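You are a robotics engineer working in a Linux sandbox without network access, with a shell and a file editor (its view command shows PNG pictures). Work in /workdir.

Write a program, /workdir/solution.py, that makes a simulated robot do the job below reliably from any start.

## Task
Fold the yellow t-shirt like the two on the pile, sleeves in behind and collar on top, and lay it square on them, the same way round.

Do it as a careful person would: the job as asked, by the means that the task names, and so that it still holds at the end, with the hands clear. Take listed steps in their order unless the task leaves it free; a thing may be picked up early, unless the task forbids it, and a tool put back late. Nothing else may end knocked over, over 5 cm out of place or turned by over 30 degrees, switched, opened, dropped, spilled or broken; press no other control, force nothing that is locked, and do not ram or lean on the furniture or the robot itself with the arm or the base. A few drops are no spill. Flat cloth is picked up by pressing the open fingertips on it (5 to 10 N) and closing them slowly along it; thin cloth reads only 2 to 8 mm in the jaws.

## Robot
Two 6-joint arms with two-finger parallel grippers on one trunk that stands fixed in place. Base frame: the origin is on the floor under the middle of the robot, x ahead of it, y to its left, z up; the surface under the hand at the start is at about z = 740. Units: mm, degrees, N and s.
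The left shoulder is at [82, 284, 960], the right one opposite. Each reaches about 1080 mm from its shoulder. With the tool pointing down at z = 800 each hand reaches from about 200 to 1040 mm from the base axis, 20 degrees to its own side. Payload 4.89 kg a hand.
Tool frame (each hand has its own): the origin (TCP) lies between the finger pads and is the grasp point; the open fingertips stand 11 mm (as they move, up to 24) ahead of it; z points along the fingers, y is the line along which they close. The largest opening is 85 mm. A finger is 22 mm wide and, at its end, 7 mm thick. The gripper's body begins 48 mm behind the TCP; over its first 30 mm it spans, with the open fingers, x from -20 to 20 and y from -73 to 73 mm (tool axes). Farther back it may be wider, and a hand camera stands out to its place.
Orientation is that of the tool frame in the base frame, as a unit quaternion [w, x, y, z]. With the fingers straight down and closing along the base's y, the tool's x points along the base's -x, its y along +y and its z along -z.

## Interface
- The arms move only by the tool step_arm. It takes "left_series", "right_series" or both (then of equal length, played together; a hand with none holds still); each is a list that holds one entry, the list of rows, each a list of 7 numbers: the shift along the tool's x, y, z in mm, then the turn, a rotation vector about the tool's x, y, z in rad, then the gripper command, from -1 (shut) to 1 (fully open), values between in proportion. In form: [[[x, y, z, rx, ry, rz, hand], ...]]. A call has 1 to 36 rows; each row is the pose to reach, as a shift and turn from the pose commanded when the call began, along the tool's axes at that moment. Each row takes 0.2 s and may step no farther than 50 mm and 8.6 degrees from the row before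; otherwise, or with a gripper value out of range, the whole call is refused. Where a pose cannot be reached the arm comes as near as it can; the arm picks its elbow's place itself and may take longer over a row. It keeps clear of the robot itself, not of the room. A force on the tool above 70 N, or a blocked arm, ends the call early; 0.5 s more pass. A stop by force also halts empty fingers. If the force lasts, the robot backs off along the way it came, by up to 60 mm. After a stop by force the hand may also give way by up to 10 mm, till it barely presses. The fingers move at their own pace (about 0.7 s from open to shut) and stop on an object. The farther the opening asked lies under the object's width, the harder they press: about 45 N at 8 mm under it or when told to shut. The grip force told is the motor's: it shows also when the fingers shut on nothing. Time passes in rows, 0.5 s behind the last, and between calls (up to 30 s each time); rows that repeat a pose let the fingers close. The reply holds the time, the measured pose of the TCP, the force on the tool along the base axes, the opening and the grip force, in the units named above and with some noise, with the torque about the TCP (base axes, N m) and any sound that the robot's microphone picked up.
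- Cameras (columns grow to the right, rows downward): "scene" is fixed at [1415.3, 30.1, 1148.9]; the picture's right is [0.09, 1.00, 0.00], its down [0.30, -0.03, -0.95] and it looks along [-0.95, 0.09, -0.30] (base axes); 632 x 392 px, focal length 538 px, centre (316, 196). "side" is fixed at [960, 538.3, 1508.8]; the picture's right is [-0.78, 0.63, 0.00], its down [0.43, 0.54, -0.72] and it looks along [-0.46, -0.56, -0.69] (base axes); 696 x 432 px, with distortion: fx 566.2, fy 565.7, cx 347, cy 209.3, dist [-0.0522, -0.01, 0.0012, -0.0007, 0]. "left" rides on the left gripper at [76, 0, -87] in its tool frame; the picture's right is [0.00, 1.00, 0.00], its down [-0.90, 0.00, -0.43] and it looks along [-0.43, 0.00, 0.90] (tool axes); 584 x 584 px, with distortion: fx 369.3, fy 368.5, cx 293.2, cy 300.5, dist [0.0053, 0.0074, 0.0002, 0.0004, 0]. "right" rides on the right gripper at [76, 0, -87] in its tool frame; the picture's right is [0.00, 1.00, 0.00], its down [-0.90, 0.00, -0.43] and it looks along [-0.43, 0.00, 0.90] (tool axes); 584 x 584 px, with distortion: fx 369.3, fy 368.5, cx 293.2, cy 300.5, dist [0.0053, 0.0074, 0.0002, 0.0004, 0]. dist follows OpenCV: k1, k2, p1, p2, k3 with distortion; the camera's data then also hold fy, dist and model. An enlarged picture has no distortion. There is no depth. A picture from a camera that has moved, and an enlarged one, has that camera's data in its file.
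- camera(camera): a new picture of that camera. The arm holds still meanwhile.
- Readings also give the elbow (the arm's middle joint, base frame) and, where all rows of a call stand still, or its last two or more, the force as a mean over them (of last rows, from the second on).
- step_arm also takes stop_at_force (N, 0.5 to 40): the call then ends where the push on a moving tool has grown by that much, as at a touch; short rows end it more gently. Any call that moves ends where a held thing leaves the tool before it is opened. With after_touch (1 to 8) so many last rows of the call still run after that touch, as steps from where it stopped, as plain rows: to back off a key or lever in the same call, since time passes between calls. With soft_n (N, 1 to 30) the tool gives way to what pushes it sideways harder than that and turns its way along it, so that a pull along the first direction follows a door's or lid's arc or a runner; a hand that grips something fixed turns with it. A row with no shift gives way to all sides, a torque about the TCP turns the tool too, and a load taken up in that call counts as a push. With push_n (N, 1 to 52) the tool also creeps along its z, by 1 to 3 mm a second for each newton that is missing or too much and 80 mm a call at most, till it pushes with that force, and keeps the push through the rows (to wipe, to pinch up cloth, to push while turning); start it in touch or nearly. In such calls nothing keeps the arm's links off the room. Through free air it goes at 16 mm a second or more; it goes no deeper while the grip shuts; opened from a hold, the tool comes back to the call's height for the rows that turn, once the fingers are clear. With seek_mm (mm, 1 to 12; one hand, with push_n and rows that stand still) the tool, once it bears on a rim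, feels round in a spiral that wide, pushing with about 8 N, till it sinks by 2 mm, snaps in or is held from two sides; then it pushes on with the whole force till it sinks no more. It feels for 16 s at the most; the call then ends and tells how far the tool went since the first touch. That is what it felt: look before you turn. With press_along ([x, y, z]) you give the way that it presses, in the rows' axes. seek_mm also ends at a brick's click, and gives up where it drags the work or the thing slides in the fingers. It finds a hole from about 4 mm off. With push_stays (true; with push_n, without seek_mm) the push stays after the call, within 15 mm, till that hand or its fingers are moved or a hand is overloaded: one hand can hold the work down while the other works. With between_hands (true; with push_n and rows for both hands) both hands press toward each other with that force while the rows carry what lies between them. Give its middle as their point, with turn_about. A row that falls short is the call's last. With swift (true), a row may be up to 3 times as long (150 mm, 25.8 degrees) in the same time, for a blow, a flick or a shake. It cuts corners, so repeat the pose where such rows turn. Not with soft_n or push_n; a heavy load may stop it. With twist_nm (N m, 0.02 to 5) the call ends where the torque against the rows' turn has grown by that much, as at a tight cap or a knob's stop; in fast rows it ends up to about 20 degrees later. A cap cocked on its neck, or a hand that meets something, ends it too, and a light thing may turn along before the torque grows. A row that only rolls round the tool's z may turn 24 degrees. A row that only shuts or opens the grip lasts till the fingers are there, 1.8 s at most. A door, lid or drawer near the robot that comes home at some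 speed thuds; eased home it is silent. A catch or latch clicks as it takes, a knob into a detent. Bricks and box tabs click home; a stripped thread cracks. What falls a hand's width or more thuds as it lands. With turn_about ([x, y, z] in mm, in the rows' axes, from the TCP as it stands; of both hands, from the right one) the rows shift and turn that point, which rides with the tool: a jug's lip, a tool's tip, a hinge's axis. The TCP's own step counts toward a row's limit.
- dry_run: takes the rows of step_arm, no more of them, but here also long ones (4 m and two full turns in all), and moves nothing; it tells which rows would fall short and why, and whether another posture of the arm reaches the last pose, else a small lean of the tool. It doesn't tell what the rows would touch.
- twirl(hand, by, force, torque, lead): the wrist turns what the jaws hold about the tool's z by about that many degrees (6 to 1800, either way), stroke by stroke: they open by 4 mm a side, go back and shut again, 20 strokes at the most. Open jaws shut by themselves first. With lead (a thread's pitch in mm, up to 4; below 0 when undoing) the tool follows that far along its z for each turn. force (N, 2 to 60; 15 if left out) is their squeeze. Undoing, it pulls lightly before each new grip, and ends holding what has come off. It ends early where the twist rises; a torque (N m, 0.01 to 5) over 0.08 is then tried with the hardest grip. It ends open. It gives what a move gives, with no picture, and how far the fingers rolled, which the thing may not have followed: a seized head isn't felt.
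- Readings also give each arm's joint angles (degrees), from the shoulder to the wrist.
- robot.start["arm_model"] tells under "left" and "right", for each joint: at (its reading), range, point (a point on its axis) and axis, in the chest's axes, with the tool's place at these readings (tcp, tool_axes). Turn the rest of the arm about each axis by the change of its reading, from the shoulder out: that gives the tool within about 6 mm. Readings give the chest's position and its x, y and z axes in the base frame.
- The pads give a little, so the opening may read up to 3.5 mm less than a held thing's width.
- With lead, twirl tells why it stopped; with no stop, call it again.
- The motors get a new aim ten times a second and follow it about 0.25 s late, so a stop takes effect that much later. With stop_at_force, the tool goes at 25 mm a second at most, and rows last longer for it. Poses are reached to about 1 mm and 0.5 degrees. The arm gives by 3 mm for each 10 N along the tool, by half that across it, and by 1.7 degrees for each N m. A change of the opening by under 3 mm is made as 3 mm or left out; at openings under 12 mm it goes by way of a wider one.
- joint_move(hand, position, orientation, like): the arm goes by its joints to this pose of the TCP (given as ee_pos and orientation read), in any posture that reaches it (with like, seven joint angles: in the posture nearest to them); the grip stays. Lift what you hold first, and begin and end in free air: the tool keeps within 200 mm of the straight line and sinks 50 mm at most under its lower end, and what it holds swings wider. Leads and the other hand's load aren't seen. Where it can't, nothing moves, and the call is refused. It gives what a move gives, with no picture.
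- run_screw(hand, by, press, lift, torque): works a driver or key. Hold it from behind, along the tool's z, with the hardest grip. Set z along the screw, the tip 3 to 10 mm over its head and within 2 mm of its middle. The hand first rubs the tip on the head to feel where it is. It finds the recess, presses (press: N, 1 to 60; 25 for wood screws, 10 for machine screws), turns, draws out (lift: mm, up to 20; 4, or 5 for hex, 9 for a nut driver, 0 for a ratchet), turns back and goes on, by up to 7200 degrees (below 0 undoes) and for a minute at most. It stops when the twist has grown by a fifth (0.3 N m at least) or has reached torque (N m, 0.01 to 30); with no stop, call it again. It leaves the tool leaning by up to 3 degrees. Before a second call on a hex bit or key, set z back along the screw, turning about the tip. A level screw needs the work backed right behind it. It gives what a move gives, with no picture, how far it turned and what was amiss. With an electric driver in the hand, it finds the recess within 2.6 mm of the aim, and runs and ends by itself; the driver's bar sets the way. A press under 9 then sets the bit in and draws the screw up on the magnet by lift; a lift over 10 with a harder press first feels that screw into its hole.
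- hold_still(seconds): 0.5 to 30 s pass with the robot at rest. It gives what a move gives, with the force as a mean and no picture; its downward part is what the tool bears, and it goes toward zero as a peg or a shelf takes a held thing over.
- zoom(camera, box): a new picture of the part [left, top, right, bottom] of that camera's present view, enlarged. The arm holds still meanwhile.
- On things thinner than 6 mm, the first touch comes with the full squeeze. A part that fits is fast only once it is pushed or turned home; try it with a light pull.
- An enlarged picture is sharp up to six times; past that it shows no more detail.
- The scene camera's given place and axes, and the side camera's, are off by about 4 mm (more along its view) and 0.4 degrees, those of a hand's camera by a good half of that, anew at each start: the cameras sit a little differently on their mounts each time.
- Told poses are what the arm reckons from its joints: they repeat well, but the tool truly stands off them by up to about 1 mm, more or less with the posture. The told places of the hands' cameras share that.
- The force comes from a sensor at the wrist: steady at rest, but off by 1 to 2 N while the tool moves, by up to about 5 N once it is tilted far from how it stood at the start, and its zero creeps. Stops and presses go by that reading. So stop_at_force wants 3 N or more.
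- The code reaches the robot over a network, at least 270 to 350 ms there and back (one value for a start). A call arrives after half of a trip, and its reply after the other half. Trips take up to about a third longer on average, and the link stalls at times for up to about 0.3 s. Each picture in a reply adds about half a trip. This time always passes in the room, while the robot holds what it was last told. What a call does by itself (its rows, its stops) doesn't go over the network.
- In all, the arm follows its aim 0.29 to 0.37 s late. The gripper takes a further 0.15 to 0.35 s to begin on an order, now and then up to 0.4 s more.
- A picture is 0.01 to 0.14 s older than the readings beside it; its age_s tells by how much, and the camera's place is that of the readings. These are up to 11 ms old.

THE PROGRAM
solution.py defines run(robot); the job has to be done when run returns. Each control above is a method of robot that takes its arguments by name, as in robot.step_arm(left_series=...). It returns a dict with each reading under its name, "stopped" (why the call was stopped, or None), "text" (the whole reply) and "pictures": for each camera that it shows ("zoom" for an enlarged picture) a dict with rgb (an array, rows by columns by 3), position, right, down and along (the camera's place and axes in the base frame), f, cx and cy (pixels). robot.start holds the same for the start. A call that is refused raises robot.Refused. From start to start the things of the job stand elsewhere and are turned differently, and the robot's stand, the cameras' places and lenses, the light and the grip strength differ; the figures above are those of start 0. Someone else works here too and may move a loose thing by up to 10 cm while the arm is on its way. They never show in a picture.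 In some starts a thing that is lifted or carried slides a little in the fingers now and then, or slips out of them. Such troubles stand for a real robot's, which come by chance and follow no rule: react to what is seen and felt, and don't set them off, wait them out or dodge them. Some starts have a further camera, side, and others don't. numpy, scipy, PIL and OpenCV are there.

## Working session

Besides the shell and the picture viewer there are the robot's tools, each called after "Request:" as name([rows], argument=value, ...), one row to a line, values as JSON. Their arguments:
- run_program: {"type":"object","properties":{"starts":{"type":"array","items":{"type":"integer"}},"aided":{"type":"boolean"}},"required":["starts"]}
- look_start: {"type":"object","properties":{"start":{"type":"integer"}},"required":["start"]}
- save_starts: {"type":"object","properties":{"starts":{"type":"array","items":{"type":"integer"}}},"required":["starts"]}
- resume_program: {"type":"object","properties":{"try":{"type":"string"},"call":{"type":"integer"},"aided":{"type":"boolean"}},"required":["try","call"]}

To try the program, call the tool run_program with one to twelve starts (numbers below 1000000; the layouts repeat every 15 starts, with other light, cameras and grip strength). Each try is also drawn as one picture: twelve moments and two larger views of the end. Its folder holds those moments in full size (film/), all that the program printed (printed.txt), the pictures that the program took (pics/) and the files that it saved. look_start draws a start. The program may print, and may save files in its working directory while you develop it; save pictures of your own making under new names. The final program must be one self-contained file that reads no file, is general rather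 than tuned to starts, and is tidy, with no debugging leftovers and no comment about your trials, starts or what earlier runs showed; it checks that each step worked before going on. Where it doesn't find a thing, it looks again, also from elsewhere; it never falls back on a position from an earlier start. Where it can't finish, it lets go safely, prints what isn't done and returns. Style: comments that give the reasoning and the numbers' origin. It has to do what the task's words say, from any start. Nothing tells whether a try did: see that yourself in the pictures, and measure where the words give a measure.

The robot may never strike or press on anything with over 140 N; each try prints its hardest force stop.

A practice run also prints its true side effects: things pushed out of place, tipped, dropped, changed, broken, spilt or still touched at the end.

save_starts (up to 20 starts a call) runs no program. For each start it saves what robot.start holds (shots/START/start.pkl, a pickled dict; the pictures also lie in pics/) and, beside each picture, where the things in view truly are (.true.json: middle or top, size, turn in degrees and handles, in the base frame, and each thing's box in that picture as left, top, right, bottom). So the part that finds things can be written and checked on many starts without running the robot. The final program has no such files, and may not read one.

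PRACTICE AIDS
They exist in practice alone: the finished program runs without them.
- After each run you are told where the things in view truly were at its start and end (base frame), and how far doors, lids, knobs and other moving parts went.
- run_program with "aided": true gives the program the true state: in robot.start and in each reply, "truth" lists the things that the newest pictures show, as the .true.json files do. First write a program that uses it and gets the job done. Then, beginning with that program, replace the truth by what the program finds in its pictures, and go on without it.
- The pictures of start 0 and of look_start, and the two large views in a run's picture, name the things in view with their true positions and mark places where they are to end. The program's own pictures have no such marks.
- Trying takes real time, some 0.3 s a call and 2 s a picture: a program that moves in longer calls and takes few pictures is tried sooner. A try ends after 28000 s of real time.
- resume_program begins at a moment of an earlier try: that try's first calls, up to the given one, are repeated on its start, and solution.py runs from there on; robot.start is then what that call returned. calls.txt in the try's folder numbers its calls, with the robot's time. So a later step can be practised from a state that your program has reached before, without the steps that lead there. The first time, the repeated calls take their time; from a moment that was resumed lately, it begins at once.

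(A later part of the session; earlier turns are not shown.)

```bash
cd /workdir; sed -n 275,520p src/d_job.py
```

```text
            if self.lay_out(cloth, pair, BY_ENDS):
                return
        self.drag(cloth, sorted(ends, key=lambda grip: -grip.merit))

    def places_to_lay(self, hold, hem_aside=0):
        """Where the hands could end a lay, best first: (cost, their middle, the way they go)."""
        ends, found = self.room.xy[::2, ::2][self.table[::2, ::2] > 0], []
        ends = ends[self.coarse.read(self.low[self.main], ends, 500) < 400]
        for heading in [*range(130, 231, 10), *range(-55, 56, 5)]:
            frame = Frame((0, 0), -way(heading))

            def room(u, v):
                xy = ends + frame.at(u, v)
                return self.room.read(self.table, xy, -99), self.pile.distance(xy)

            def lean(maps, hand, u, v):
                return self.coarse.read(maps[hand], ends + frame.at(u, v), 500)

            # Costs count as degrees of lean. Hands side by side have the most room.
            cost = 0.15 * abs(wrap(2 * heading)) / 2 + 0.01 * norm(ends - self.pile.frame.origin)
            # The last lay must go roughly the way that the pile's collar points. One by the sleeves
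            # goes the opposite way, to leave the hem ready for it.
            astray = abs(wrap(heading - bearing(self.pile.frame.axis)))
            cost += {BY_HEM: 1.5 * np.clip(astray - 70, 0, 20), BY_ENDS: 40 * (astray < 90), BY_SIDE: 0}[hold]
            for hand, side in zip(HANDS, np.sign(frame.across[1]) * vec(1, -1)):
                # Cloth may hang over the table's edge a little, but fingers need the table under them.
                for u, v in hold.cloth:
                    inside, clear = room(side * u, v)
                    cost += 0.15 * over(10 - inside) + over(-25 - inside) + 0.1 * over(30 - clear) + over(8 - clear)
                for u, v in hold.fingers:
                    inside, clear = room(side * u, v)
                    cost += 0.3 * over(35 - inside) + 1.5 * over(12 - inside) + 0.2 * over(45 - clear) + 2 * over(18 - clear)
                    cost += 0.6 * lean(self.low, self.main if hold is BY_HEM else hand, side * u, v)
                # Where the shirt's far end first comes down.
                for u in (50, 150):
                    inside, clear = room(side * u, hold.hang + 35)
                    cost += 0.03 * over(-inside) + 0.1 * over(-clear)
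                start = side * hold.span / 2, hold.hang + 35
                cost += 0.5 * lean(self.low, hand, start[0], 0) + 0.2 * lean(self.high, hand, *start)
                cost += over(200 - self.off_other_arm(hand, ends + frame.at(*start)))
                if hold is BY_HEM:
                    # Both hands will have to come down at the hem, and then at the shoulders.
                    cost += 0.5 * over(lean(self.low, hand, side * SPREAD, -10) - 15)
                    cost += 0.25 * over(340 - self.off_other_arm(hand, ends + frame.at(side * SPREAD, hold.hang)))
                if hold is BY_SIDE:
                    # Either hand may have to take either corner of the hem.
                    for corner in np.array([(-185 * np.sign(wrap(hem_aside)), v) for v in (15, 290)]):
                        cost += 2 * lean(self.low, hand, *corner) + over(280 - self.off_other_arm(hand, ends + frame.at(*corner)))
            for _ in range(8):
                k = cost.argmin()
                found.append((cost[k], ends[k], heading))
                cost[norm(ends - ends[k]) < 25] = np.inf
        return sorted(found, key=lambda place: place[0])

    def off_other_arm(self, hand, xy):
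        """Mm from the other arm's base. Its shoulder and upper arm fill the room around and beyond it."""
        off = xy - self.hands.arm[other(hand)].base[:2]
        return np.hypot(off[:, 0], over(off[:, 1] * (1 if hand == "left" else -1)))

    def lay_way(self, end, heading, span, length, flips):
        """Both hands' waypoints, from where the shirt hangs just clear of the table to its release.
        They go down at 35 degrees until its end trails, then at 45, at which it lies down without
        being dragged or left slack. Unflipped, the hands' cameras are on the outside."""
        ahead, ways = way(heading), {}
        across = left_of(ahead) * np.sign(ahead[0])
        for hand, side, flip in zip(HANDS, (1, -1), flips):
            xy = end + side * across * span / 2
            yaw = self.hands.yaw_for(hand, xy - ahead * length / 2, bearing(-side * across) + flip)
            ways[hand] = [pose(xy - back * ahead, self.level + height, yaw, opening, -lean * ahead)
                          for back, height, lean, opening in (
                              (length + 35, length + 15, 36, 0), (length - 55, length - 50, 30, 0),
                              (40, 50, 28, 0), (0, 15, 28, 0), (0, 15, 28, 28), (-26, 30, 22, 28), (-26, 130, 0, 28))]
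        return ways

    def places_turning(self, hold, natural, hem_aside):
        """The places for a last lay, or for one that leaves the hem pointing nearly the way that the
        best of those goes. Two hands can swing the shirt round by 100 degrees at the most."""
        places = [place for place in self.places_to_lay(BY_HEM) if way(place[2]) @ self.pile.frame.axis > 0]
        if hold is BY_SIDE:
            places = [place for place in self.places_to_lay(hold, hem_aside)
                      if abs(wrap(place[2] + hem_aside - places[0][2])) <= 60]
        return sorted(((cost + 0.5 * over(abs(wrap(heading - natural)) - 55), end, heading)
                       for cost, end, heading in places if abs(wrap(heading - natural)) <= 100), key=lambda place: place[0])

    def plan_lay(self, grips, hold, natural, hem_aside):
        """The best lay that both arms can do: their pinches, their way up, and lay_way's arguments.
        Each grip closes square to the way in which its cloth will be pulled, to its own right."""
        hands, apart = self.hands, np.clip(norm(grips[0].xy - grips[1].xy) - 15, 150, hold.span)

        # The wrists lean apart if the arms are too near each other.
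        @functools.cache
        def pinches(pair, flips):
            with hands.keeping(0):
                for splay in (0, 14):
                    leans = np.outer((splay, -splay), unit(pair[1].xy - pair[0].xy))
                    pinch = {hand: hands.pinch_way(hand, grip, self.level - PRESS, flip, lean)
                             for hand, grip, flip, lean in zip(HANDS, pair, flips, leans)}
                    if all(pinch.values()) and hands.fit(pinch):
                        return pinch
            return None

        dead_ends = 0
        for cost, end, heading in self.places_to_lay(hold) if natural is None else self.places_turning(hold, natural, hem_aside):
            if cost > 300 or dead_ends > 20:
                break
            spin = 0 if natural is None else wrap(heading - natural)
            to_left = way(heading - spin + 90 * np.sign(way(heading)[0]))
            pair = tuple(sorted(grips, key=lambda grip: -grip.xy @ to_left))
            for flips in itertools.product((0, 180), repeat=2):
                pinch = pinches(pair, flips)
                if not pinch:
                    continue
                narrow, wide = (self.lay_way(end, heading, width, hold.hang, flips) for width in (apart, hold.span + 15))
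                # Up first, so that the cloth leaves the table before it is carried anywhere near the pile.
                up = {}
                for hand in HANDS:
                    first, top = pinch[hand][-1], narrow[hand][0]
                    up[hand] = [altered(first, z=first[Z] + 30),
                                altered(0.7 * first + 0.3 * top, z=self.level + 0.85 * hold.hang), top]
                if (hands.fit({hand: up[hand] + wide[hand] for hand in HANDS})
                        and hands.rows({hand: pinch[hand] + up[hand] + wide[hand] for hand in HANDS})):
                    if hold is not BY_HEM or self.can_finish(Frame(end + 18 * way(heading), -way(heading))):
                        return pinch, up, end, heading, flips
                    dead_ends += 1
                    break
        return None

    def make_room(self, cloth, plan):
        """Slide the pile aside, if that lets `plan` succeed."""
        self.see_pile()
        steps = np.array([(u, 0.0) for u in (-130, 130, -260, 260, -390, 390)])
        # The shirt is about to be lifted, so the pile and the fingers may brush it.
        with self.hands.keeping(-35):
            costs = self.pushes((0, 0), steps, cloth.edge[::8])[0] + self.pushes(steps, self.way_home())[0]
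        for step in steps[costs < 90]:
            with self.pile_imagined_at(step):
                helps = plan()
            if helps:
                self.slide_pile([step])
                return True
        return False

    def lay_out(self, cloth, grips, hold, natural=None, hem_aside=0):
        """Lift the shirt by two grips, pull it taut between them and lay it down. False if the
        hands can't. `natural` is the heading that leaves the wanted side down with no swing, and
        the hem then lies `hem_aside` degrees to the left of the heading."""
        def planned(reserve):
            with self.hands.keeping(reserve):
                return self.plan_lay(grips, hold, natural, hem_aside)

        if not all(map(self.can_pinch, grips)) or hold is BY_HEM and not self.places_turning(hold, natural, hem_aside):
            return False
        for reserve in (20, 10, 0):
            plan = planned(reserve)
            if not plan and hold is BY_HEM and self.make_room(cloth, functools.partial(planned, reserve)):
                plan = planned(reserve) or planned(0)
            if plan:
                break
        else:
            return False
        hands, (pinch, up, end, heading, flips), span = self.hands, plan, hold.span + 15

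        def lay(width, shift=(0, 0)):
            return self.lay_way(Frame(end, way(heading)).at(*shift), heading, width, hold.hang, flips)

        self.last_grips = [grip.xy for grip in grips]
        hands.pinch(pinch)
        self.shirt_at = end - way(heading) * hold.cloth[-1][1] / 2
        hands.move(up)
        taut = self.pull_taut(lambda width: {hand: way_[:1] for hand, way_ in lay(width).items()}, hold)
        # If the hands are not as far apart as planned, the arms may need the lay to end elsewhere.
        shifts = sorted(itertools.product(range(-150, 151, 25), (0, -25, -60, -100)), key=norm)
        lays = (lay(width, shift) for width in (taut, min(taut, span)) for shift in shifts)
        ways = next((ways for ways in lays if hands.rows(ways, 42)), lay(taut))
        hands.move(ways, stride=42)
        self.last_grips = [ways[hand][3][XY] for hand in HANDS]
        return True

    def pull_taut(self, parted, hold):
        """Part the hands until the cloth pulls with 1 N, and give their distance. A weak grip lets
        go at 3 N, which is as little as a moving hand can feel: so they go by steps and feel at
        rest. Once it is straight, the cloth takes about 10 mm a newton."""
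        hands, slack = self.hands, np.inf
        while True:
            hands.settle()
            between = hands.at["right"][XY] - hands.at["left"][XY]
            width, pull = norm(between), (hands.force("left") - hands.force("right"))[:2] @ unit(between) / 2
            slack = min(slack, pull)
            # Well short of the span, it is more likely noise or a twist, which a harder pull undoes.
            if pull - slack > np.interp(width / hold.span, (0.8, 0.97), (2.0, 0.9)):
                return width - 10 * over(pull - slack - 1)
            if width > hold.span + 110 or not hands.rows(parted(width + hold.step)):
                return width
            hands.move(parted(width + hold.step))

    def drag(self, cloth, ends):
        """With one hand, draw the shirt out to where both can work on it: by one of these grips, or
        else by any part."""
        pile = self.pile
        spots = sorted(cloth.grid.xy[::10, ::10][cloth.depth[::10, ::10] > 16], key=lambda xy: -norm(xy - cloth.centre))
        for grip in [*ends, *(Grip(xy, pile.frame.across, 50) for xy in spots)]:
            on_pile = pile.distance(grip.fingers()).min() < -20
            if not (on_pile or self.can_pinch(grip)):
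                continue
            for hand, flip in itertools.product(self.by_reach(grip.xy), (0, 180)):
                pinch = self.hands.pinch_way(hand, grip, pile.top if on_pile else self.level - PRESS, flip)
                if pinch and self.hands.strain(hand, pinch) < np.inf:
                    self.hands.pinch({hand: pinch})
                    self.draw_out(hand)
                    self.see_pile()
                    return
        raise GiveUp("no part of the shirt is within reach")

    def take_off_pile(self):
        """A pinch across the very tip of the collar takes no other layer, so the folds fall open."""
        cloth, frame = self.see_stack(), self.pile.frame
        u, v = frame.own(cloth.edge)
        tips = [cloth.edge[np.argmax(v - 0.3 * abs(u - side * 45))] for side in (1, -1)]
        self.drag(cloth, [Grip(tip - 12 * frame.axis, frame.across, 44) for tip in tips if self.lays % 3])

    def put_down(self):
        """Open the hands and lift them. What hangs from one is first drawn out along the table."""
        hands = self.hands
        for _ in range(3):
            try:
                high = [hand for hand in HANDS if hands.holds(hand) and hands.at[hand][Z] > self.level + 60]
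                for hand in HANDS:
                    if hand not in high[-1:] and hands.at[hand][OPENING] == 0:
                        hands.let_go(hand)
                if high:
                    self.draw_out(high[-1])
                return
            except Mishap:
                continue
        raise GiveUp("the shirt could not be laid down")

    def draw_out(self, hand):
        hands, now = self.hands, self.hands.at[hand]
        _, end, heading = self.places_to_lay(BY_ENDS)[0]
        self.shirt_at = middle = end - 130 * way(heading)
        side = left_of(way(heading)) * np.sign(way(heading)[0]) * np.sign(hands.arm[hand].base[1])
        for (back, height), flip in itertools.product(((240, 480), (120, 420), (0, 380), (-100, 300)), (0, 180)):
            yaw = hands.yaw_for(hand, middle, bearing(side) + flip)
            way_ = [altered(now, z=max(now[Z], self.level + 250)), pose(middle - back * side, self.level + height, yaw, 0),
                    pose(middle + 170 * side, self.level + 45, yaw, 0), pose(middle + 200 * side, self.level + 15, yaw, 0)]
            if hands.strain(hand, way_) < np.inf:
```

```bash
cd /workdir; sed -n 520,725p src/d_job.py
```

```text
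            if hands.strain(hand, way_) < np.inf:
                hands.move({hand: way_})
                break
        hands.let_go(hand)

    # ------------------------------------------------------------ folding

    def fold_ways(self, hand, onwards, edge, inward, goal, bite, onto):
        """A hand's ways, as (pinch, arc), to turn an Edge over so that it comes to lie pointing `onwards`."""
        grip = self.grip_at(edge, inward, bite, 12)
        if not self.can_pinch(grip):
            return
        bite = (grip.end - edge) @ inward
        travel, spin = goal - bite * onwards - grip.end, wrap(bearing(onwards) - bearing(inward))
        for flip in (0, 180):
            pinch = self.hands.pinch_way(hand, grip, self.level - PRESS, flip)
            if pinch:
                first = pinch[-1]
                arc = [altered(first, xy=first[XY] + share * travel, z=self.level + share * onto + rise * norm(travel),
                               yaw=first[YAW] + share * spin, lean=first[LEAN] - lean * onwards)
                       for share, rise, lean in ARC]
                yield pinch, arc + release(arc[-1], onwards, bite)

    def fold(self, onwards, edges):
        """Turn two edges over at once, which leaves the straightest fold; if the hands can't, the first."""
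        hands, plans = self.hands, []
        if len(edges) == 2:
            for order in (HANDS, HANDS[::-1]):
                for ways in itertools.product(*(self.fold_ways(hand, onwards, *edge) for hand, edge in zip(order, edges))):
                    rows = hands.rows({hand: pinch + arc for hand, (pinch, arc) in zip(order, ways)})
                    leans = [norm(pinch[0][LEAN]) for pinch, _ in ways]
                    if rows and max(leans) < 32:
                        plans.append((len(rows["left"]) + sum(leans), dict(zip(order, ways))))
        if not plans:
            plans = [(hands.strain(hand, pinch + arc) + 8 * (hand != self.main), {hand: (pinch, arc)})
                     for hand in HANDS for pinch, arc in self.fold_ways(hand, onwards, *edges[0])]
        strain, plan = min(plans, key=lambda plan: plan[0], default=(np.inf, None))
        if strain == np.inf:
            raise Mishap("an edge is out of reach")
        try:
            hands.pinch({hand: pinch for hand, (pinch, _) in plan.items()})
            hands.move({hand: arc for hand, (_, arc) in plan.items()}, stride=32)
        except Mishap:
            for hand in plan:
                hands.let_go(hand)         # the next look tells what is left to do

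    def fold_sides(self, cloth, hem):
        """Fold both sides onto the back, to the pile's width, each by its sleeve and its hem."""
        frame, half = hem.frame, (self.pile.width + RIM) / 2
        length = cloth.reach(frame.origin, frame.axis)
        for side in (1, -1):
            for tries in itertools.count():
                edges = self.sleeve(cloth, frame, side, half, length), self.corner(cloth, frame, side, half, hem.width)
                # Where one hand has to do, they take turns, as each holds the other down.
                edges = [edge for edge in edges[::(-1) ** tries] if side * frame.own(edge.xy)[0] > half + 22]
                if not edges:
                    break
                if tries == 6:
                    raise Mishap("a side does not stay folded")
                self.fold(-side * frame.across, [edge._replace(bite=edge.bite + 2 * over(tries - 1)) for edge in edges])
                # The other half's outline, which this fold leaves alone, tells if the shirt has shifted.
                u, v = frame.own(cloth.edge[::4])
                cloth = self.see_shirt(560, 8)
                frame, misfit = cloth.follow(frame, u[side * u < 30], v[side * u < 30])
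                if misfit > 8:
                    raise Mishap("the shirt is out of shape")
        return cloth, frame.axis

    def sleeve(self, cloth, frame, side, half, length):
        """The sleeve's end: near its top corner, or lower down if that lies at the table's edge."""
        v = length * vec(0.75, 0.67)
        out = cloth.sides(frame, v)[int(side < 0)]
        spots = frame.at(side * out, v)
        top, lower = self.room.read(self.table, spots)
        k = int(top < 15 < lower and out[1] > half + 22)
        # It goes to its mirror image in the fold's line.
        return Edge(spots[k], -side * frame.across, frame.at(side * (2 * half - out[k]), v[k]), 22, 21)

    @staticmethod
    def corner(cloth, frame, side, half, width):
        """The side seam 30 mm above the hem. It goes 11 mm past its mirror image, as it springs back."""
        u, v = frame.own(cloth.edge)
        k = np.argmax(side * u - 0.8 * v)
        low, spot, high = cloth.edge[(k - side * np.array([5, 15, 29])) % len(u)]
        return Edge(spot, side * left_of(unit(low - high)), frame.at(side * (2 * half - width / 2 - 11), 35), 18, 17)

    def side_by_side(self, grips, path, trails):
        """Both hands' pinches at two grips on one edge, and their waypoints along a path; None if
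        they can't follow it. The path's poses are for the point midway between the hands, with the
        angle by which the pair has turned as their yaw."""
        hands, grips = self.hands, sorted(grips, key=lambda grip: -grip.xy[1])
        half = dict(zip(HANDS, np.outer((0.5, -0.5), grips[1].end - grips[0].end)))

        # To get under all layers, the fingers press 2.5 mm deeper than for one, and lean by 5 degrees.
        # The cameras go on the outside. The wrists lean apart as far as they need to, and the
        # fingers trail less than the path asks where the robot's own shoulders are in the way.
        @functools.cache
        def pinches(splay):
            pinch = {hand: self.can_pinch(grip) and hands.pinch_way(
                hand, grip, self.level - PRESS - 2.5, 180 * (left_of(half[hand]) @ grip.across < 0),
                splay * unit(half[hand]) - 5 * grip.across) for hand, grip in zip(HANDS, grips)}
            return all(pinch.values()) and hands.fit(pinch) and pinch

        for trail, splay in itertools.product(trails, range(0, int(29 - 0.7 * hands.reserve), 7)):
            pinch, onward = pinches(splay), {hand: [] for hand in HANDS}
            if not pinch:
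                continue
            for hand, middle in itertools.product(HANDS, path):
                # A pinch gathers the cloth a little; 2 mm more a side keep it straight.
                inward = way(bearing(half[hand]) + middle[YAW])
                onward[hand].append(altered(middle, middle[XY] - (norm(half[hand]) + 2) * inward,
                                            yaw=middle[YAW] + pinch[hand][-1][YAW], lean=trail * middle[LEAN] + splay * inward))
            if hands.fit(onward) and hands.rows({hand: pinch[hand] + onward[hand] for hand in HANDS}, 32):
                return pinch, onward
        return None

    def plan_hem(self, frame, corners, length):
        """The hands' pinches and waypoints that fold the hem up so that the shirt can then be carried
        to the pile, and its middle. The frame lies on the hem; `corners` are the (u, v) to grip."""
        # The shirt is folded 11 mm longer than the pile: laying it down there takes as much off again.
        ahead, bite, folded = frame.axis, 32, self.pile.length + RIM + 11
        # Where a side's flap stands out beyond the hem, the bite is deeper by as much.
        grips = [edge_grip(frame.at(u, v), ahead, bite - min(v, 0), 13) for u, v in corners]
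        spin = wrap(bearing(frame.across) - bearing(grips[0].end - grips[1].end))
        # The hands first draw the shirt straight and square, and further if its shoulders lie too
        # near the robot or the table's edge.
        for drawn in range(15, 201, 35):
            if self.room.read(self.table, frame.at(vec(-80, 80), length + 10 - drawn)).min() < self.hands.reserve:
                continue
            # The round of the fold takes up 8 mm of either half, and up to 15 mm of the draw only stretch it.
            travel = (2 * (length - folded - 8 - bite) + min(0.3 * drawn, 15)) * ahead
            path = [pose(frame.at(0, bite - drawn), self.level + 12, spin, 0)]
            path += [pose(path[0][XY] + share * travel, self.level + share * 36 + rise * norm(travel), spin, 0, -lean * ahead)
                     for share, rise, lean in ARC]
            middle = frame.at(0, length - folded / 2 - drawn + min(0.3 * drawn, 15))
            plan = self.side_by_side(grips, path + release(path[-1], ahead, bite), (1, 0.6, 0.2))
            if plan and self.plan_stack(Frame(middle, ahead), folded, folded / 2 - 18) is not None:
                return *plan, middle
        return None

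    def can_finish(self, frame):
        """Whether a shirt that lies flat with its hem at this frame can be folded and stacked."""
        return frame.axis @ self.pile.frame.axis < 0 and self.plan_hem(frame, ((80, 0), (-80, 0)), BY_HEM.hang + 20) is not None

    def with_reserve(self, planner, *arguments):
        """A plan with as much room for errors as can be had; None if there is none at all."""
        for reserve in (12, 0):
            with self.hands.keeping(reserve):
                plan = planner(*arguments)
            if plan is not None:
                return plan
        return None

    def fold_hem(self, cloth, axis):
        """With both hands, fold the hem up to the shoulders."""
        for _ in range(3):
            middle, width, length = cloth.oblong(axis)
            if length < 1.2 * self.pile.length:
                return cloth, middle.axis
            if length < 1.7 * self.pile.length or abs(width - self.pile.width - RIM) > 30:
                break
            # The hem's middle is the body's own edge. The hands go to the very corners, where
            # body and flap are one: further in, a pinch may take only the flap.
            hem = Frame(middle.at(0, -np.median([cloth.run(middle.at(u, 0), -middle.axis) for u in (-20, 0, 20)])), middle.axis)
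            corners = []
            for side, reaches in zip((1, -1), cloth.sides(hem, (20, 35, 50))):
                u = side * min(reaches.min() - 11, width / 2 - 10)
                corners.append((u, 60 - cloth.run(hem.at(u, 60), -hem.axis)))
            plan = self.with_reserve(self.plan_hem, hem, corners, hem.own(cloth.edge)[1].max())
            if plan is None:
                break
            try:
                self.hands.pinch(plan[0])
                self.hands.move(plan[1], stride=32)
                self.shirt_at = plan[2]
            except Mishap:
                self.put_down()
            cloth = self.see_shirt(520, 15)
        raise Mishap("the hem could not be folded up")

    # ------------------------------------------------------------ onto the pile

    @staticmethod
    def measure(cloth, axis):
        """A folded shirt's frame and length, and the v of its shoulders' edge at the hands."""
        frame, _, length = cloth.oblong(axis)
        return frame, length, np.mean([cloth.run(frame.at(side * SPREAD, 0), frame.axis) for side in (1, -1)])

    def plan_carry(self, frame, length, shoulders):
        """Lift the folded shirt by its shoulders, hem and all, and lay it down over its fold,
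        which turns its front up."""
        back, ends = -frame.axis, [frame.at(side * SPREAD, 0) for side in (1, -1)]
        # The longer it is, the further the hem lies from the shoulders, and the pinch must take it too.
        bite, top, target = np.clip(length - self.pile.length + 42, 64, 76), self.pile.top, self.pile.frame
        grips = [edge_grip(end - shoulders * back, back, bite, min(16, WIDE - bite)) for end in ends]
        start, hang = frame.at(0, shoulders - bite), length / 2 + shoulders - bite + 12
        # It slips back by 4 mm as it is let go. As the pile is pushed home, it creeps 6 mm that way.
        ahead, end = target.axis, target.place((0, shoulders - bite + 4) - 6 * unit(self.way_home()))
        spin = wrap(bearing(ahead) - bearing(back))
        path = [pose(start + 10 * back, self.level + 45, 0, 0),
                pose(start + 0.6 * hang * back, self.level + hang + 15, 0, 0),
                pose(start + 0.7 * hang * back, top + hang + 35, 0, 0)]
        path += [pose(end - behind * ahead, top + height, spin, 0, -lean * ahead)
                 for behind, height, lean in ((hang + 25, hang + 25, 0), (hang - 5, hang - 8, 7), (0.55 * hang, 0.68 * hang, 18),
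                                              (30, 58, 32), (0, 24, 35))]
        # From upright fingers the collar might fall back on the chest.
```

```bash
cd /workdir; cat src/b_see.py
```

```text
# ---------------------------------------------------------------- pictures

def project(picture, points):
    """Pixel column and row of points in the base frame; far off the picture if out of view."""
    ray = points - picture["position"]
    depth = ray @ picture["along"]
    x, y = ray @ picture["right"] / np.maximum(depth, 1), ray @ picture["down"] / np.maximum(depth, 1)
    r2 = x * x + y * y
    if picture.get("dist") is not None:
        k1, k2, p1, p2, k3 = picture["dist"]
        gain = 1 + r2 * (k1 + r2 * (k2 + r2 * k3))
        x, y = (x * gain + 2 * p1 * x * y + p2 * (r2 + 2 * x * x),
                y * gain + p1 * (r2 + 2 * y * y) + 2 * p2 * x * y)
    column = np.where((depth < 1) | (r2 > 1.6), -1e4, picture["cx"] + picture["f"] * x)
    return column, picture["cy"] + picture.get("fy", picture["f"]) * y


def disc(radius):
    size = 2 * int(round(radius)) + 1
    return cv2.getStructuringElement(cv2.MORPH_ELLIPSE, (size, size))


def morph(mask, operation, radius):
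    return cv2.morphologyEx(mask.astype(np.uint8), operation, disc(radius)) > 0


def largest(mask):
    labels, count = ndimage.label(mask)
    return labels == 1 + np.argmax(np.bincount(labels.ravel())[1:]) if count else mask


def is_yellow(rgb):
    """Yellow has much more of both red and green than of blue. Grey things in warm light come up
    to 25 levels; glare leaves the shirt only 45, but is brighter than they are."""
    warm = np.minimum(rgb[..., 0], rgb[..., 1])
    least = np.interp(warm, (0, 120, 215, 245), (5, 36, 40, 28))
    return (warm - rgb[..., 2] > least) & (rgb[..., 0] > 0.93 * rgb[..., 1])


def is_red(rgb):
    """Red, with green and blue about level: that leaves out wood and the shirt's orange print."""
    red, green, blue = np.moveaxis(rgb, -1, 0)
    return (red > 1.3 * np.maximum(green, blue) + 10) & (green - blue < 0.17 * red)


def greenness(rgb):
    """Levels of green over a mix of red and blue that a warm or cold cast leaves alone: 20 to 40
    on the table, also in glare, and under 8 on a grey floor."""
    return rgb[..., 1] - 0.6 * rgb[..., 0] - 0.4 * rgb[..., 2]


class Grid:
    """A level raster, seen from above with the base's x up and its y to the left."""

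    def __init__(self, centre, half, cell):
        self.cell = cell
        self.corner = np.asarray(centre[:2]) + half
        self.shape = tuple(np.ceil(2 * (half + np.zeros(2)) / cell).astype(int))
        self.xy = self.place(np.stack(np.indices(self.shape), -1))

    def place(self, cells):
        return self.corner - np.asarray(cells) * self.cell

    def read(self, raster, xy, outside=0.0):
        cells = (self.corner - np.asarray(xy)) / self.cell
        values = ndimage.map_coordinates(raster, cells.reshape(-1, 2).T, output=float, order=1, cval=outside)
        return values.reshape(cells.shape[:-1])

    def view(self, picture, z):
        """The picture thrown on this raster at height z, and where it shows that level."""
        column, row = project(picture, np.dstack([self.xy, np.full(self.shape, z)]))
        maps = column.astype(np.float32), row.astype(np.float32)
        rgb = cv2.remap(picture["rgb"].astype(np.float32), *maps, cv2.INTER_LINEAR)
        return rgb, cv2.remap(picture["clear"], *maps, cv2.INTER_NEAREST) > 0

    def depth(self, mask):
        """Signed distance to the mask's edge in mm, above 0 inside."""
        inside = cv2.distanceTransform(np.pad(mask, 1).astype(np.uint8), cv2.DIST_L2, 5)[1:-1, 1:-1]
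        outside = cv2.distanceTransform((~mask).astype(np.uint8), cv2.DIST_L2, 5)
        return self.cell * np.where(mask, inside - 0.5, 0.5 - outside)

    def outline(self, mask, step=2.0):
        """The mask's outer edge, anticlockwise from above, as points `step` mm apart."""
        found = cv2.findContours(mask.astype(np.uint8), cv2.RETR_EXTERNAL, cv2.CHAIN_APPROX_NONE)[0]
        line = self.place(max(found, key=len)[:, 0, ::-1])
        line = ndimage.gaussian_filter1d(line, 1.2, axis=0, mode="wrap")
        if np.sum(line[:, 0] * np.roll(line[:, 1], -1) - line[:, 1] * np.roll(line[:, 0], -1)) < 0:
            line = line[::-1]
        line = np.vstack([line, line[:1]])
        run = np.r_[0, np.cumsum(norm(np.diff(line, axis=0)))]
        return np.stack([np.interp(np.arange(0, run[-1], step), run, line[:, k]) for k in (0, 1)], 1)


def clear_of_robot(picture, pos, rot, opening, other_links):
    """The pixels of a hand's picture that neither its own fingers nor the other arm cover."""
    clear = np.ones(picture["rgb"].shape[:2], np.uint8)
    half = opening / 2

    def blank(points):
        column, row = project({**picture, "dist": None}, points)
        pixels = np.stack([column, row], 1)[column > -9e3]
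        if len(pixels) > 2:
            cv2.fillConvexPoly(clear, cv2.convexHull(pixels.astype(np.int32)), 0)

    # Each finger's pad and its links, and the palm, as boxes in the tool frame with 3 mm to spare.
    boxes = [((-22, 22), (-40, 40), (-75, -44))]
    for side in (-1, 1):
        boxes.append(((-14, 14), (side * (half - 3), side * (half + 13)), (-30, tip_ahead(opening) + 3)))
        boxes.append(((-17, 19), (side * (half - 12), side * (half + 34)), (-60, tip_ahead(opening) - 36)))
    for box in boxes:
        blank(pos + np.array(list(itertools.product(*box))) @ rot.T)
    ball = np.array([unit(vec(*v)) for v in itertools.product((-1, 0, 1), repeat=3)])
    for start, end, radius in other_links.values():
        for first, second in itertools.pairwise(np.linspace(start, end, 6)):
            blank(np.vstack([first + ball * (radius + 25), second + ball * (radius + 25)]))
    return clear


def fit_line(points):
    """A point on the best line, its way (first point to last) and the points' RMS distance."""
    middle = points.mean(0)
    along = np.linalg.svd(points - middle, full_matrices=False)[2][0]
    along = along * np.sign(along @ (points[-1] - points[0]) + 1e-9)
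    return middle, along, float(np.std((points - middle) @ left_of(along)))


class Frame:
    """A garment's own axes: u across it to the left, v along it towards the collar."""

    def __init__(self, origin, axis):
        self.origin, self.axis, self.across = np.asarray(origin, float), unit(axis), left_of(unit(axis))

    def at(self, u, v):
        return self.origin + np.multiply.outer(u, self.across) + np.multiply.outer(v, self.axis)

    def place(self, uv):
        return self.origin + uv @ np.array([self.across, self.axis])

    def own(self, xy):
        return (xy - self.origin) @ self.across, (xy - self.origin) @ self.axis


class Grip:
    """A place to pinch: the fingers come down around xy and close along `across`, while their
    middle moves by `shift` that way."""

    def __init__(self, xy, across, opening, shift=0.0, merit=0.0):
        self.xy, self.across, self.opening, self.shift, self.merit = xy, unit(across), opening, shift, merit
        self.end = xy + shift * self.across

    def reversed(self):
        """The same grip with the fingers' places swapped."""
        return Grip(self.xy, -self.across, self.opening, -self.shift, self.merit)

    def fingers(self):
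        return self.xy + np.outer((-1, 1), self.across) * (self.opening / 2 + 4)


def edge_grip(edge, inward, bite, outside=12.0):
    """One finger pins the cloth `bite` mm inside its edge and stays there, so that nothing is
    dragged; the other comes along the table from outside and turns the edge up against it."""
    opening = bite + outside
    return Grip(edge + (bite - opening / 2) * inward, inward, opening, shift=opening / 2)


class Cloth:
    """The yellow shirt's outline at height z: what no picture shows to be anything else."""

    def __init__(self, grid, pictures, z):
        views = [grid.view(picture, z) for picture in pictures]
        self.grid, self.picture, (self.rgb, seen) = grid, pictures[0], views[0]
        yellow = np.all([is_yellow(rgb) | ~shown for rgb, shown in views], 0) & seen
        self.mask = ndimage.binary_fill_holes(largest(morph(yellow, cv2.MORPH_OPEN, 1)))
        self.area = self.mask.sum() * grid.cell ** 2
        # Even a tight heap covers a hand's breadth squared.
        self.found = self.area > 100 ** 2
        if self.found:
            self.centre = grid.xy[self.mask].mean(0)
            self.edge = grid.outline(self.mask)
            self.depth = grid.depth(self.mask)
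            rim = morph(self.mask, cv2.MORPH_DILATE, 2) & ~self.mask
            self.whole = (rim & ~seen).sum() < 10 and not (self.mask[[0, -1]].any() or self.mask[:, [0, -1]].any())

    def inside(self, xy):
        return self.grid.read(self.depth, xy, -99.0)

    def stretch(self, start, end):
        """The outline between two of its point numbers, going anticlockwise."""
        return self.edge[np.arange(start, start + (end - start) % len(self.edge) + 1) % len(self.edge)]

    def joins(self, first, second):
        """Whether the outline keeps within 40 mm of the straight line between two places on the cloth."""
        start, end = (norm(self.edge - xy).argmin() for xy in (first, second))
        part = min(self.stretch(start, end), self.stretch(end, start), key=len)
        aside = (part - first) @ left_of(unit(second - first))
        return abs(aside).max() < 40 and fit_line(part)[2] < 5

    def corners(self, arm=36.0, sharper=128.0):
        """Point numbers of the outline's outward corners, as measured over `arm` mm to each side."""
        steps = int(arm / 2)
        before, after = self.edge - np.roll(self.edge, steps, 0), np.roll(self.edge, -steps, 0) - self.edge
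        bend = np.degrees(np.arctan2(before[:, 0] * after[:, 1] - before[:, 1] * after[:, 0], dot(before, after)))
        peak = bend == ndimage.maximum_filter1d(bend, 2 * steps + 1, mode="wrap")
        return np.flatnonzero(peak & (bend > 180 - sharper))

    def ends(self, usable):
        """Grips on the parts that stick out, with more merit the narrower they are. Each is as near
        its part's tip as is `usable`, for the tip may hang over the table's edge."""
        before, after = np.roll(self.edge, 33, 0), np.roll(self.edge, -33, 0)
        out = self.edge - (before + after) / 2
        convex = out[:, 0] * (after - before)[:, 1] > out[:, 1] * (after - before)[:, 0]
        # 66 mm along the outline to each side: 0 on a straight edge, 0.3 at a square corner and
        # 0.6 at the end of a sleeve.
        narrow = ndimage.gaussian_filter1d(np.where(convex, 1 - norm(after - before) / 132, 0), 2, mode="wrap")
        grips = []
        for k in np.flatnonzero((narrow == ndimage.maximum_filter1d(narrow, 41, mode="wrap")) & (narrow > 0.08)):
            for depth, twist in itertools.product((22, 32, 42, 54, 66), (90, 65, 115)):
                xy, across = self.edge[k] - depth * unit(out[k]), way(bearing(-out[k]) + twist)
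                # Where the cloth goes on, it may be another part's: that finger stays close.
                runs = vec(self.run(xy, across), self.run(xy, -across))
                to_left, to_right = np.where(runs < 30, runs, 16)
                grip = Grip(xy + across * (to_left - to_right) / 2, across,
                            max(to_left + to_right + 16, 48), merit=narrow[k])
                if usable(grip):
                    grips.append(grip)
                    break
        return grips

    def run(self, start, direction):
        """How far the cloth goes on unbroken from a point along a direction."""
        return float(np.argmin(self.inside(start + np.outer(np.arange(600.0), direction)) > 0))

    def reach(self, start, direction):
        """How far the cloth goes from a point along a direction; 0 if there is none that way."""
        run = np.arange(0, 600.0)
        on = np.flatnonzero(self.inside(start + np.outer(run, direction)) > 0)
        return float(run[on[-1]]) if len(on) else 0.0

    def sides(self, frame, heights):
        """How far the cloth reaches from a frame's axis at these v: to the left, and to the right."""
        return np.array([[self.reach(frame.at(0, v), side * frame.across) for v in heights] for side in (1, -1)])

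    def follow(self, frame, u, v):
        """The frame moved so that its points (u, v) lie on this outline, and the mean mm left."""
        def moved(change):
            return Frame(frame.origin + change[:2], way(bearing(frame.axis) + change[2]))

        fits = [optimize.least_squares(lambda change: self.inside(moved(change).at(u, v)), (x, y, 0.0),
                                       loss="soft_l1", f_scale=2, x_scale=(4, 4, 1))
                for x, y in itertools.product((0.1, -70, 70), repeat=2)]
        best = min(fits, key=lambda fit: abs(fit.fun).mean() + 0.01 * norm(fit.x))
        return moved(best.x), abs(best.fun).mean()

    def oblong(self, axis):
        """The frame in the middle of a folded shirt, square to its sides, and its width and length."""
        frame = Frame(self.centre, axis)
        for _ in range(2):
            heights = np.linspace(-0.36, 0.3, 12) * np.ptp(frame.own(self.edge)[1])
            left, right = self.sides(frame, heights)
            middle, along, _ = fit_line(frame.at((left - right) / 2, heights))
            frame = Frame(middle, along)
        fold = -np.median([self.run(frame.at(u, 0), -frame.axis) for u in range(-60, 61, 30)])
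        end = frame.own(self.edge)[1].max()
        return Frame(frame.at(0, (fold + end) / 2), frame.axis), np.median(left + right), end - fold

    def creases(self, zone):
        """The area of the dark lines in a zone, in square mm. A crease's shadow is a tenth darker than
        the cloth on both sides of it; the red channel doesn't show the orange print."""
        light = np.log(cv2.GaussianBlur(self.rgb[..., 0], (0, 0), 1.5 / self.grid.cell) + 1)
        lines = cv2.morphologyEx(light, cv2.MORPH_BLACKHAT, disc(9 / self.grid.cell))
        return (zone & (self.depth > 12) & (lines > 0.1)).sum() * self.grid.cell ** 2

    def shows_print(self, xy):
        """Whether the front's print, an orange disc 40 mm wide, shows within 50 mm of xy. Its hue is
        redder than that of the cloth all round it, by 0.12 even in glare, where a fold makes 0.03
        at the most; and it has as much red as the cloth, which a shadow has not."""
        red, green, blue = np.moveaxis(self.rgb, -1, 0)
        near = (norm(self.grid.xy - xy) < 50) & (self.depth > 25)

        def spot_and_ring(values):
            spot = cv2.GaussianBlur(values, (0, 0), 6 / self.grid.cell)
            steps = [34 / self.grid.cell * way(angle) for angle in range(0, 360, 45)]
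            return spot, np.array([ndimage.shift(spot, step, order=0, mode="nearest") for step in steps])

        hue, hues = spot_and_ring((red - green) / (np.maximum(red - blue, 0) + 20))
        light, lights = spot_and_ring(red)
        return bool((near & (hue > np.sort(hues, 0)[-2] + 0.065) & (light > 0.9 * np.median(lights, 0))).any())


class Hem:
    """A straight edge between two square corners, with the side seams that run up from them."""

    def __init__(self, cloth, start, end):
        edge = cloth.stretch(start, end)
        self.line = fit_line(edge[8:-8])
        # The outline runs anticlockwise: down the left seam, along the hem and up the right seam.
        self.seams = {1: fit_line(cloth.stretch(start - 75, start - 10)[::-1]),
                      -1: fit_line(cloth.stretch(end + 10, end + 75))}
        self.corner = {1: edge[0], -1: edge[-1]}
        axis = unit(self.seams[1][1] + self.seams[-1][1])
        self.frame = Frame((edge[0] + edge[-1]) / 2, axis)
        self.width = (self.seams[1][0] - self.seams[-1][0]) @ self.frame.across
        splay = abs(wrap(bearing(self.seams[1][1]) - bearing(self.seams[-1][1])))
        skew = abs(wrap(bearing(axis) - bearing(left_of(self.line[1]))))
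        crooked = self.line[2] + self.seams[1][2] + self.seams[-1][2]
        # About 1 for a shirt that lies open, and over 3 for the chance edges of a heap.
        self.fault = splay / 15 + skew / 15 + crooked / 7


def find_hem(cloth, least, most):
    """The pair of corners between `least` and `most` mm apart that looks most like a hem, if any does."""
    hems = []
    for start, end in itertools.permutations(cloth.corners(), 2):
        chord = norm(cloth.edge[start] - cloth.edge[end])
        if least < chord < most and 2 * len(cloth.stretch(start, end)) < 1.25 * chord:
            hems.append(Hem(cloth, start, end))
    return min((hem for hem in hems if hem.fault < 2.6), key=lambda hem: hem.fault, default=None)


class Pile:
    """The top shirt of the pile: its middle, its size and the way to its collar."""

    def __init__(self, grid, picture, top):
        rgb, seen = grid.view(picture, top - 6)      # its rounded rim makes the outline
        mask = ndimage.binary_fill_holes(largest(morph(is_red(rgb) & seen, cv2.MORPH_OPEN, 2)))
        self.found = mask.sum() * grid.cell ** 2 > 120 ** 2
        if not self.found:
            return
        self.top = top
        self.whole = not (morph(mask, cv2.MORPH_DILATE, 3) & ~seen).any()
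        middle, size, angle = cv2.minAreaRect(grid.outline(mask).astype(np.float32))
        self.width, self.length = sorted(size)
        frame = Frame(middle, way(angle + (0 if size[0] > size[1] else 90)))
        # The neckband's seams are the only dark lines well inside the outline.
        light = rgb.sum(-1)
        lines = np.clip(cv2.GaussianBlur(light, (0, 0), 8 / grid.cell) - cv2.GaussianBlur(light, (0, 0), 1), 4, None)
        u, v = frame.own(grid.xy)
        band = (grid.depth(mask) > 10) & (abs(u) < self.width / 3) & (abs(v) > self.length / 5)
        ahead = lines[band & (v > 0)].mean() > lines[band & (v < 0)].mean()
        self.frame = Frame(middle, frame.axis if ahead else -frame.axis)

    def distance(self, xy):
        """Mm outside the pile; the shirt underneath may stand out by 12."""
        u, v = self.frame.own(xy)
        du, dv = abs(u) - self.width / 2 - 12, abs(v) - self.length / 2 - 12
        return np.hypot(np.maximum(du, 0), np.maximum(dv, 0)) + np.minimum(np.maximum(du, dv), 0)
```

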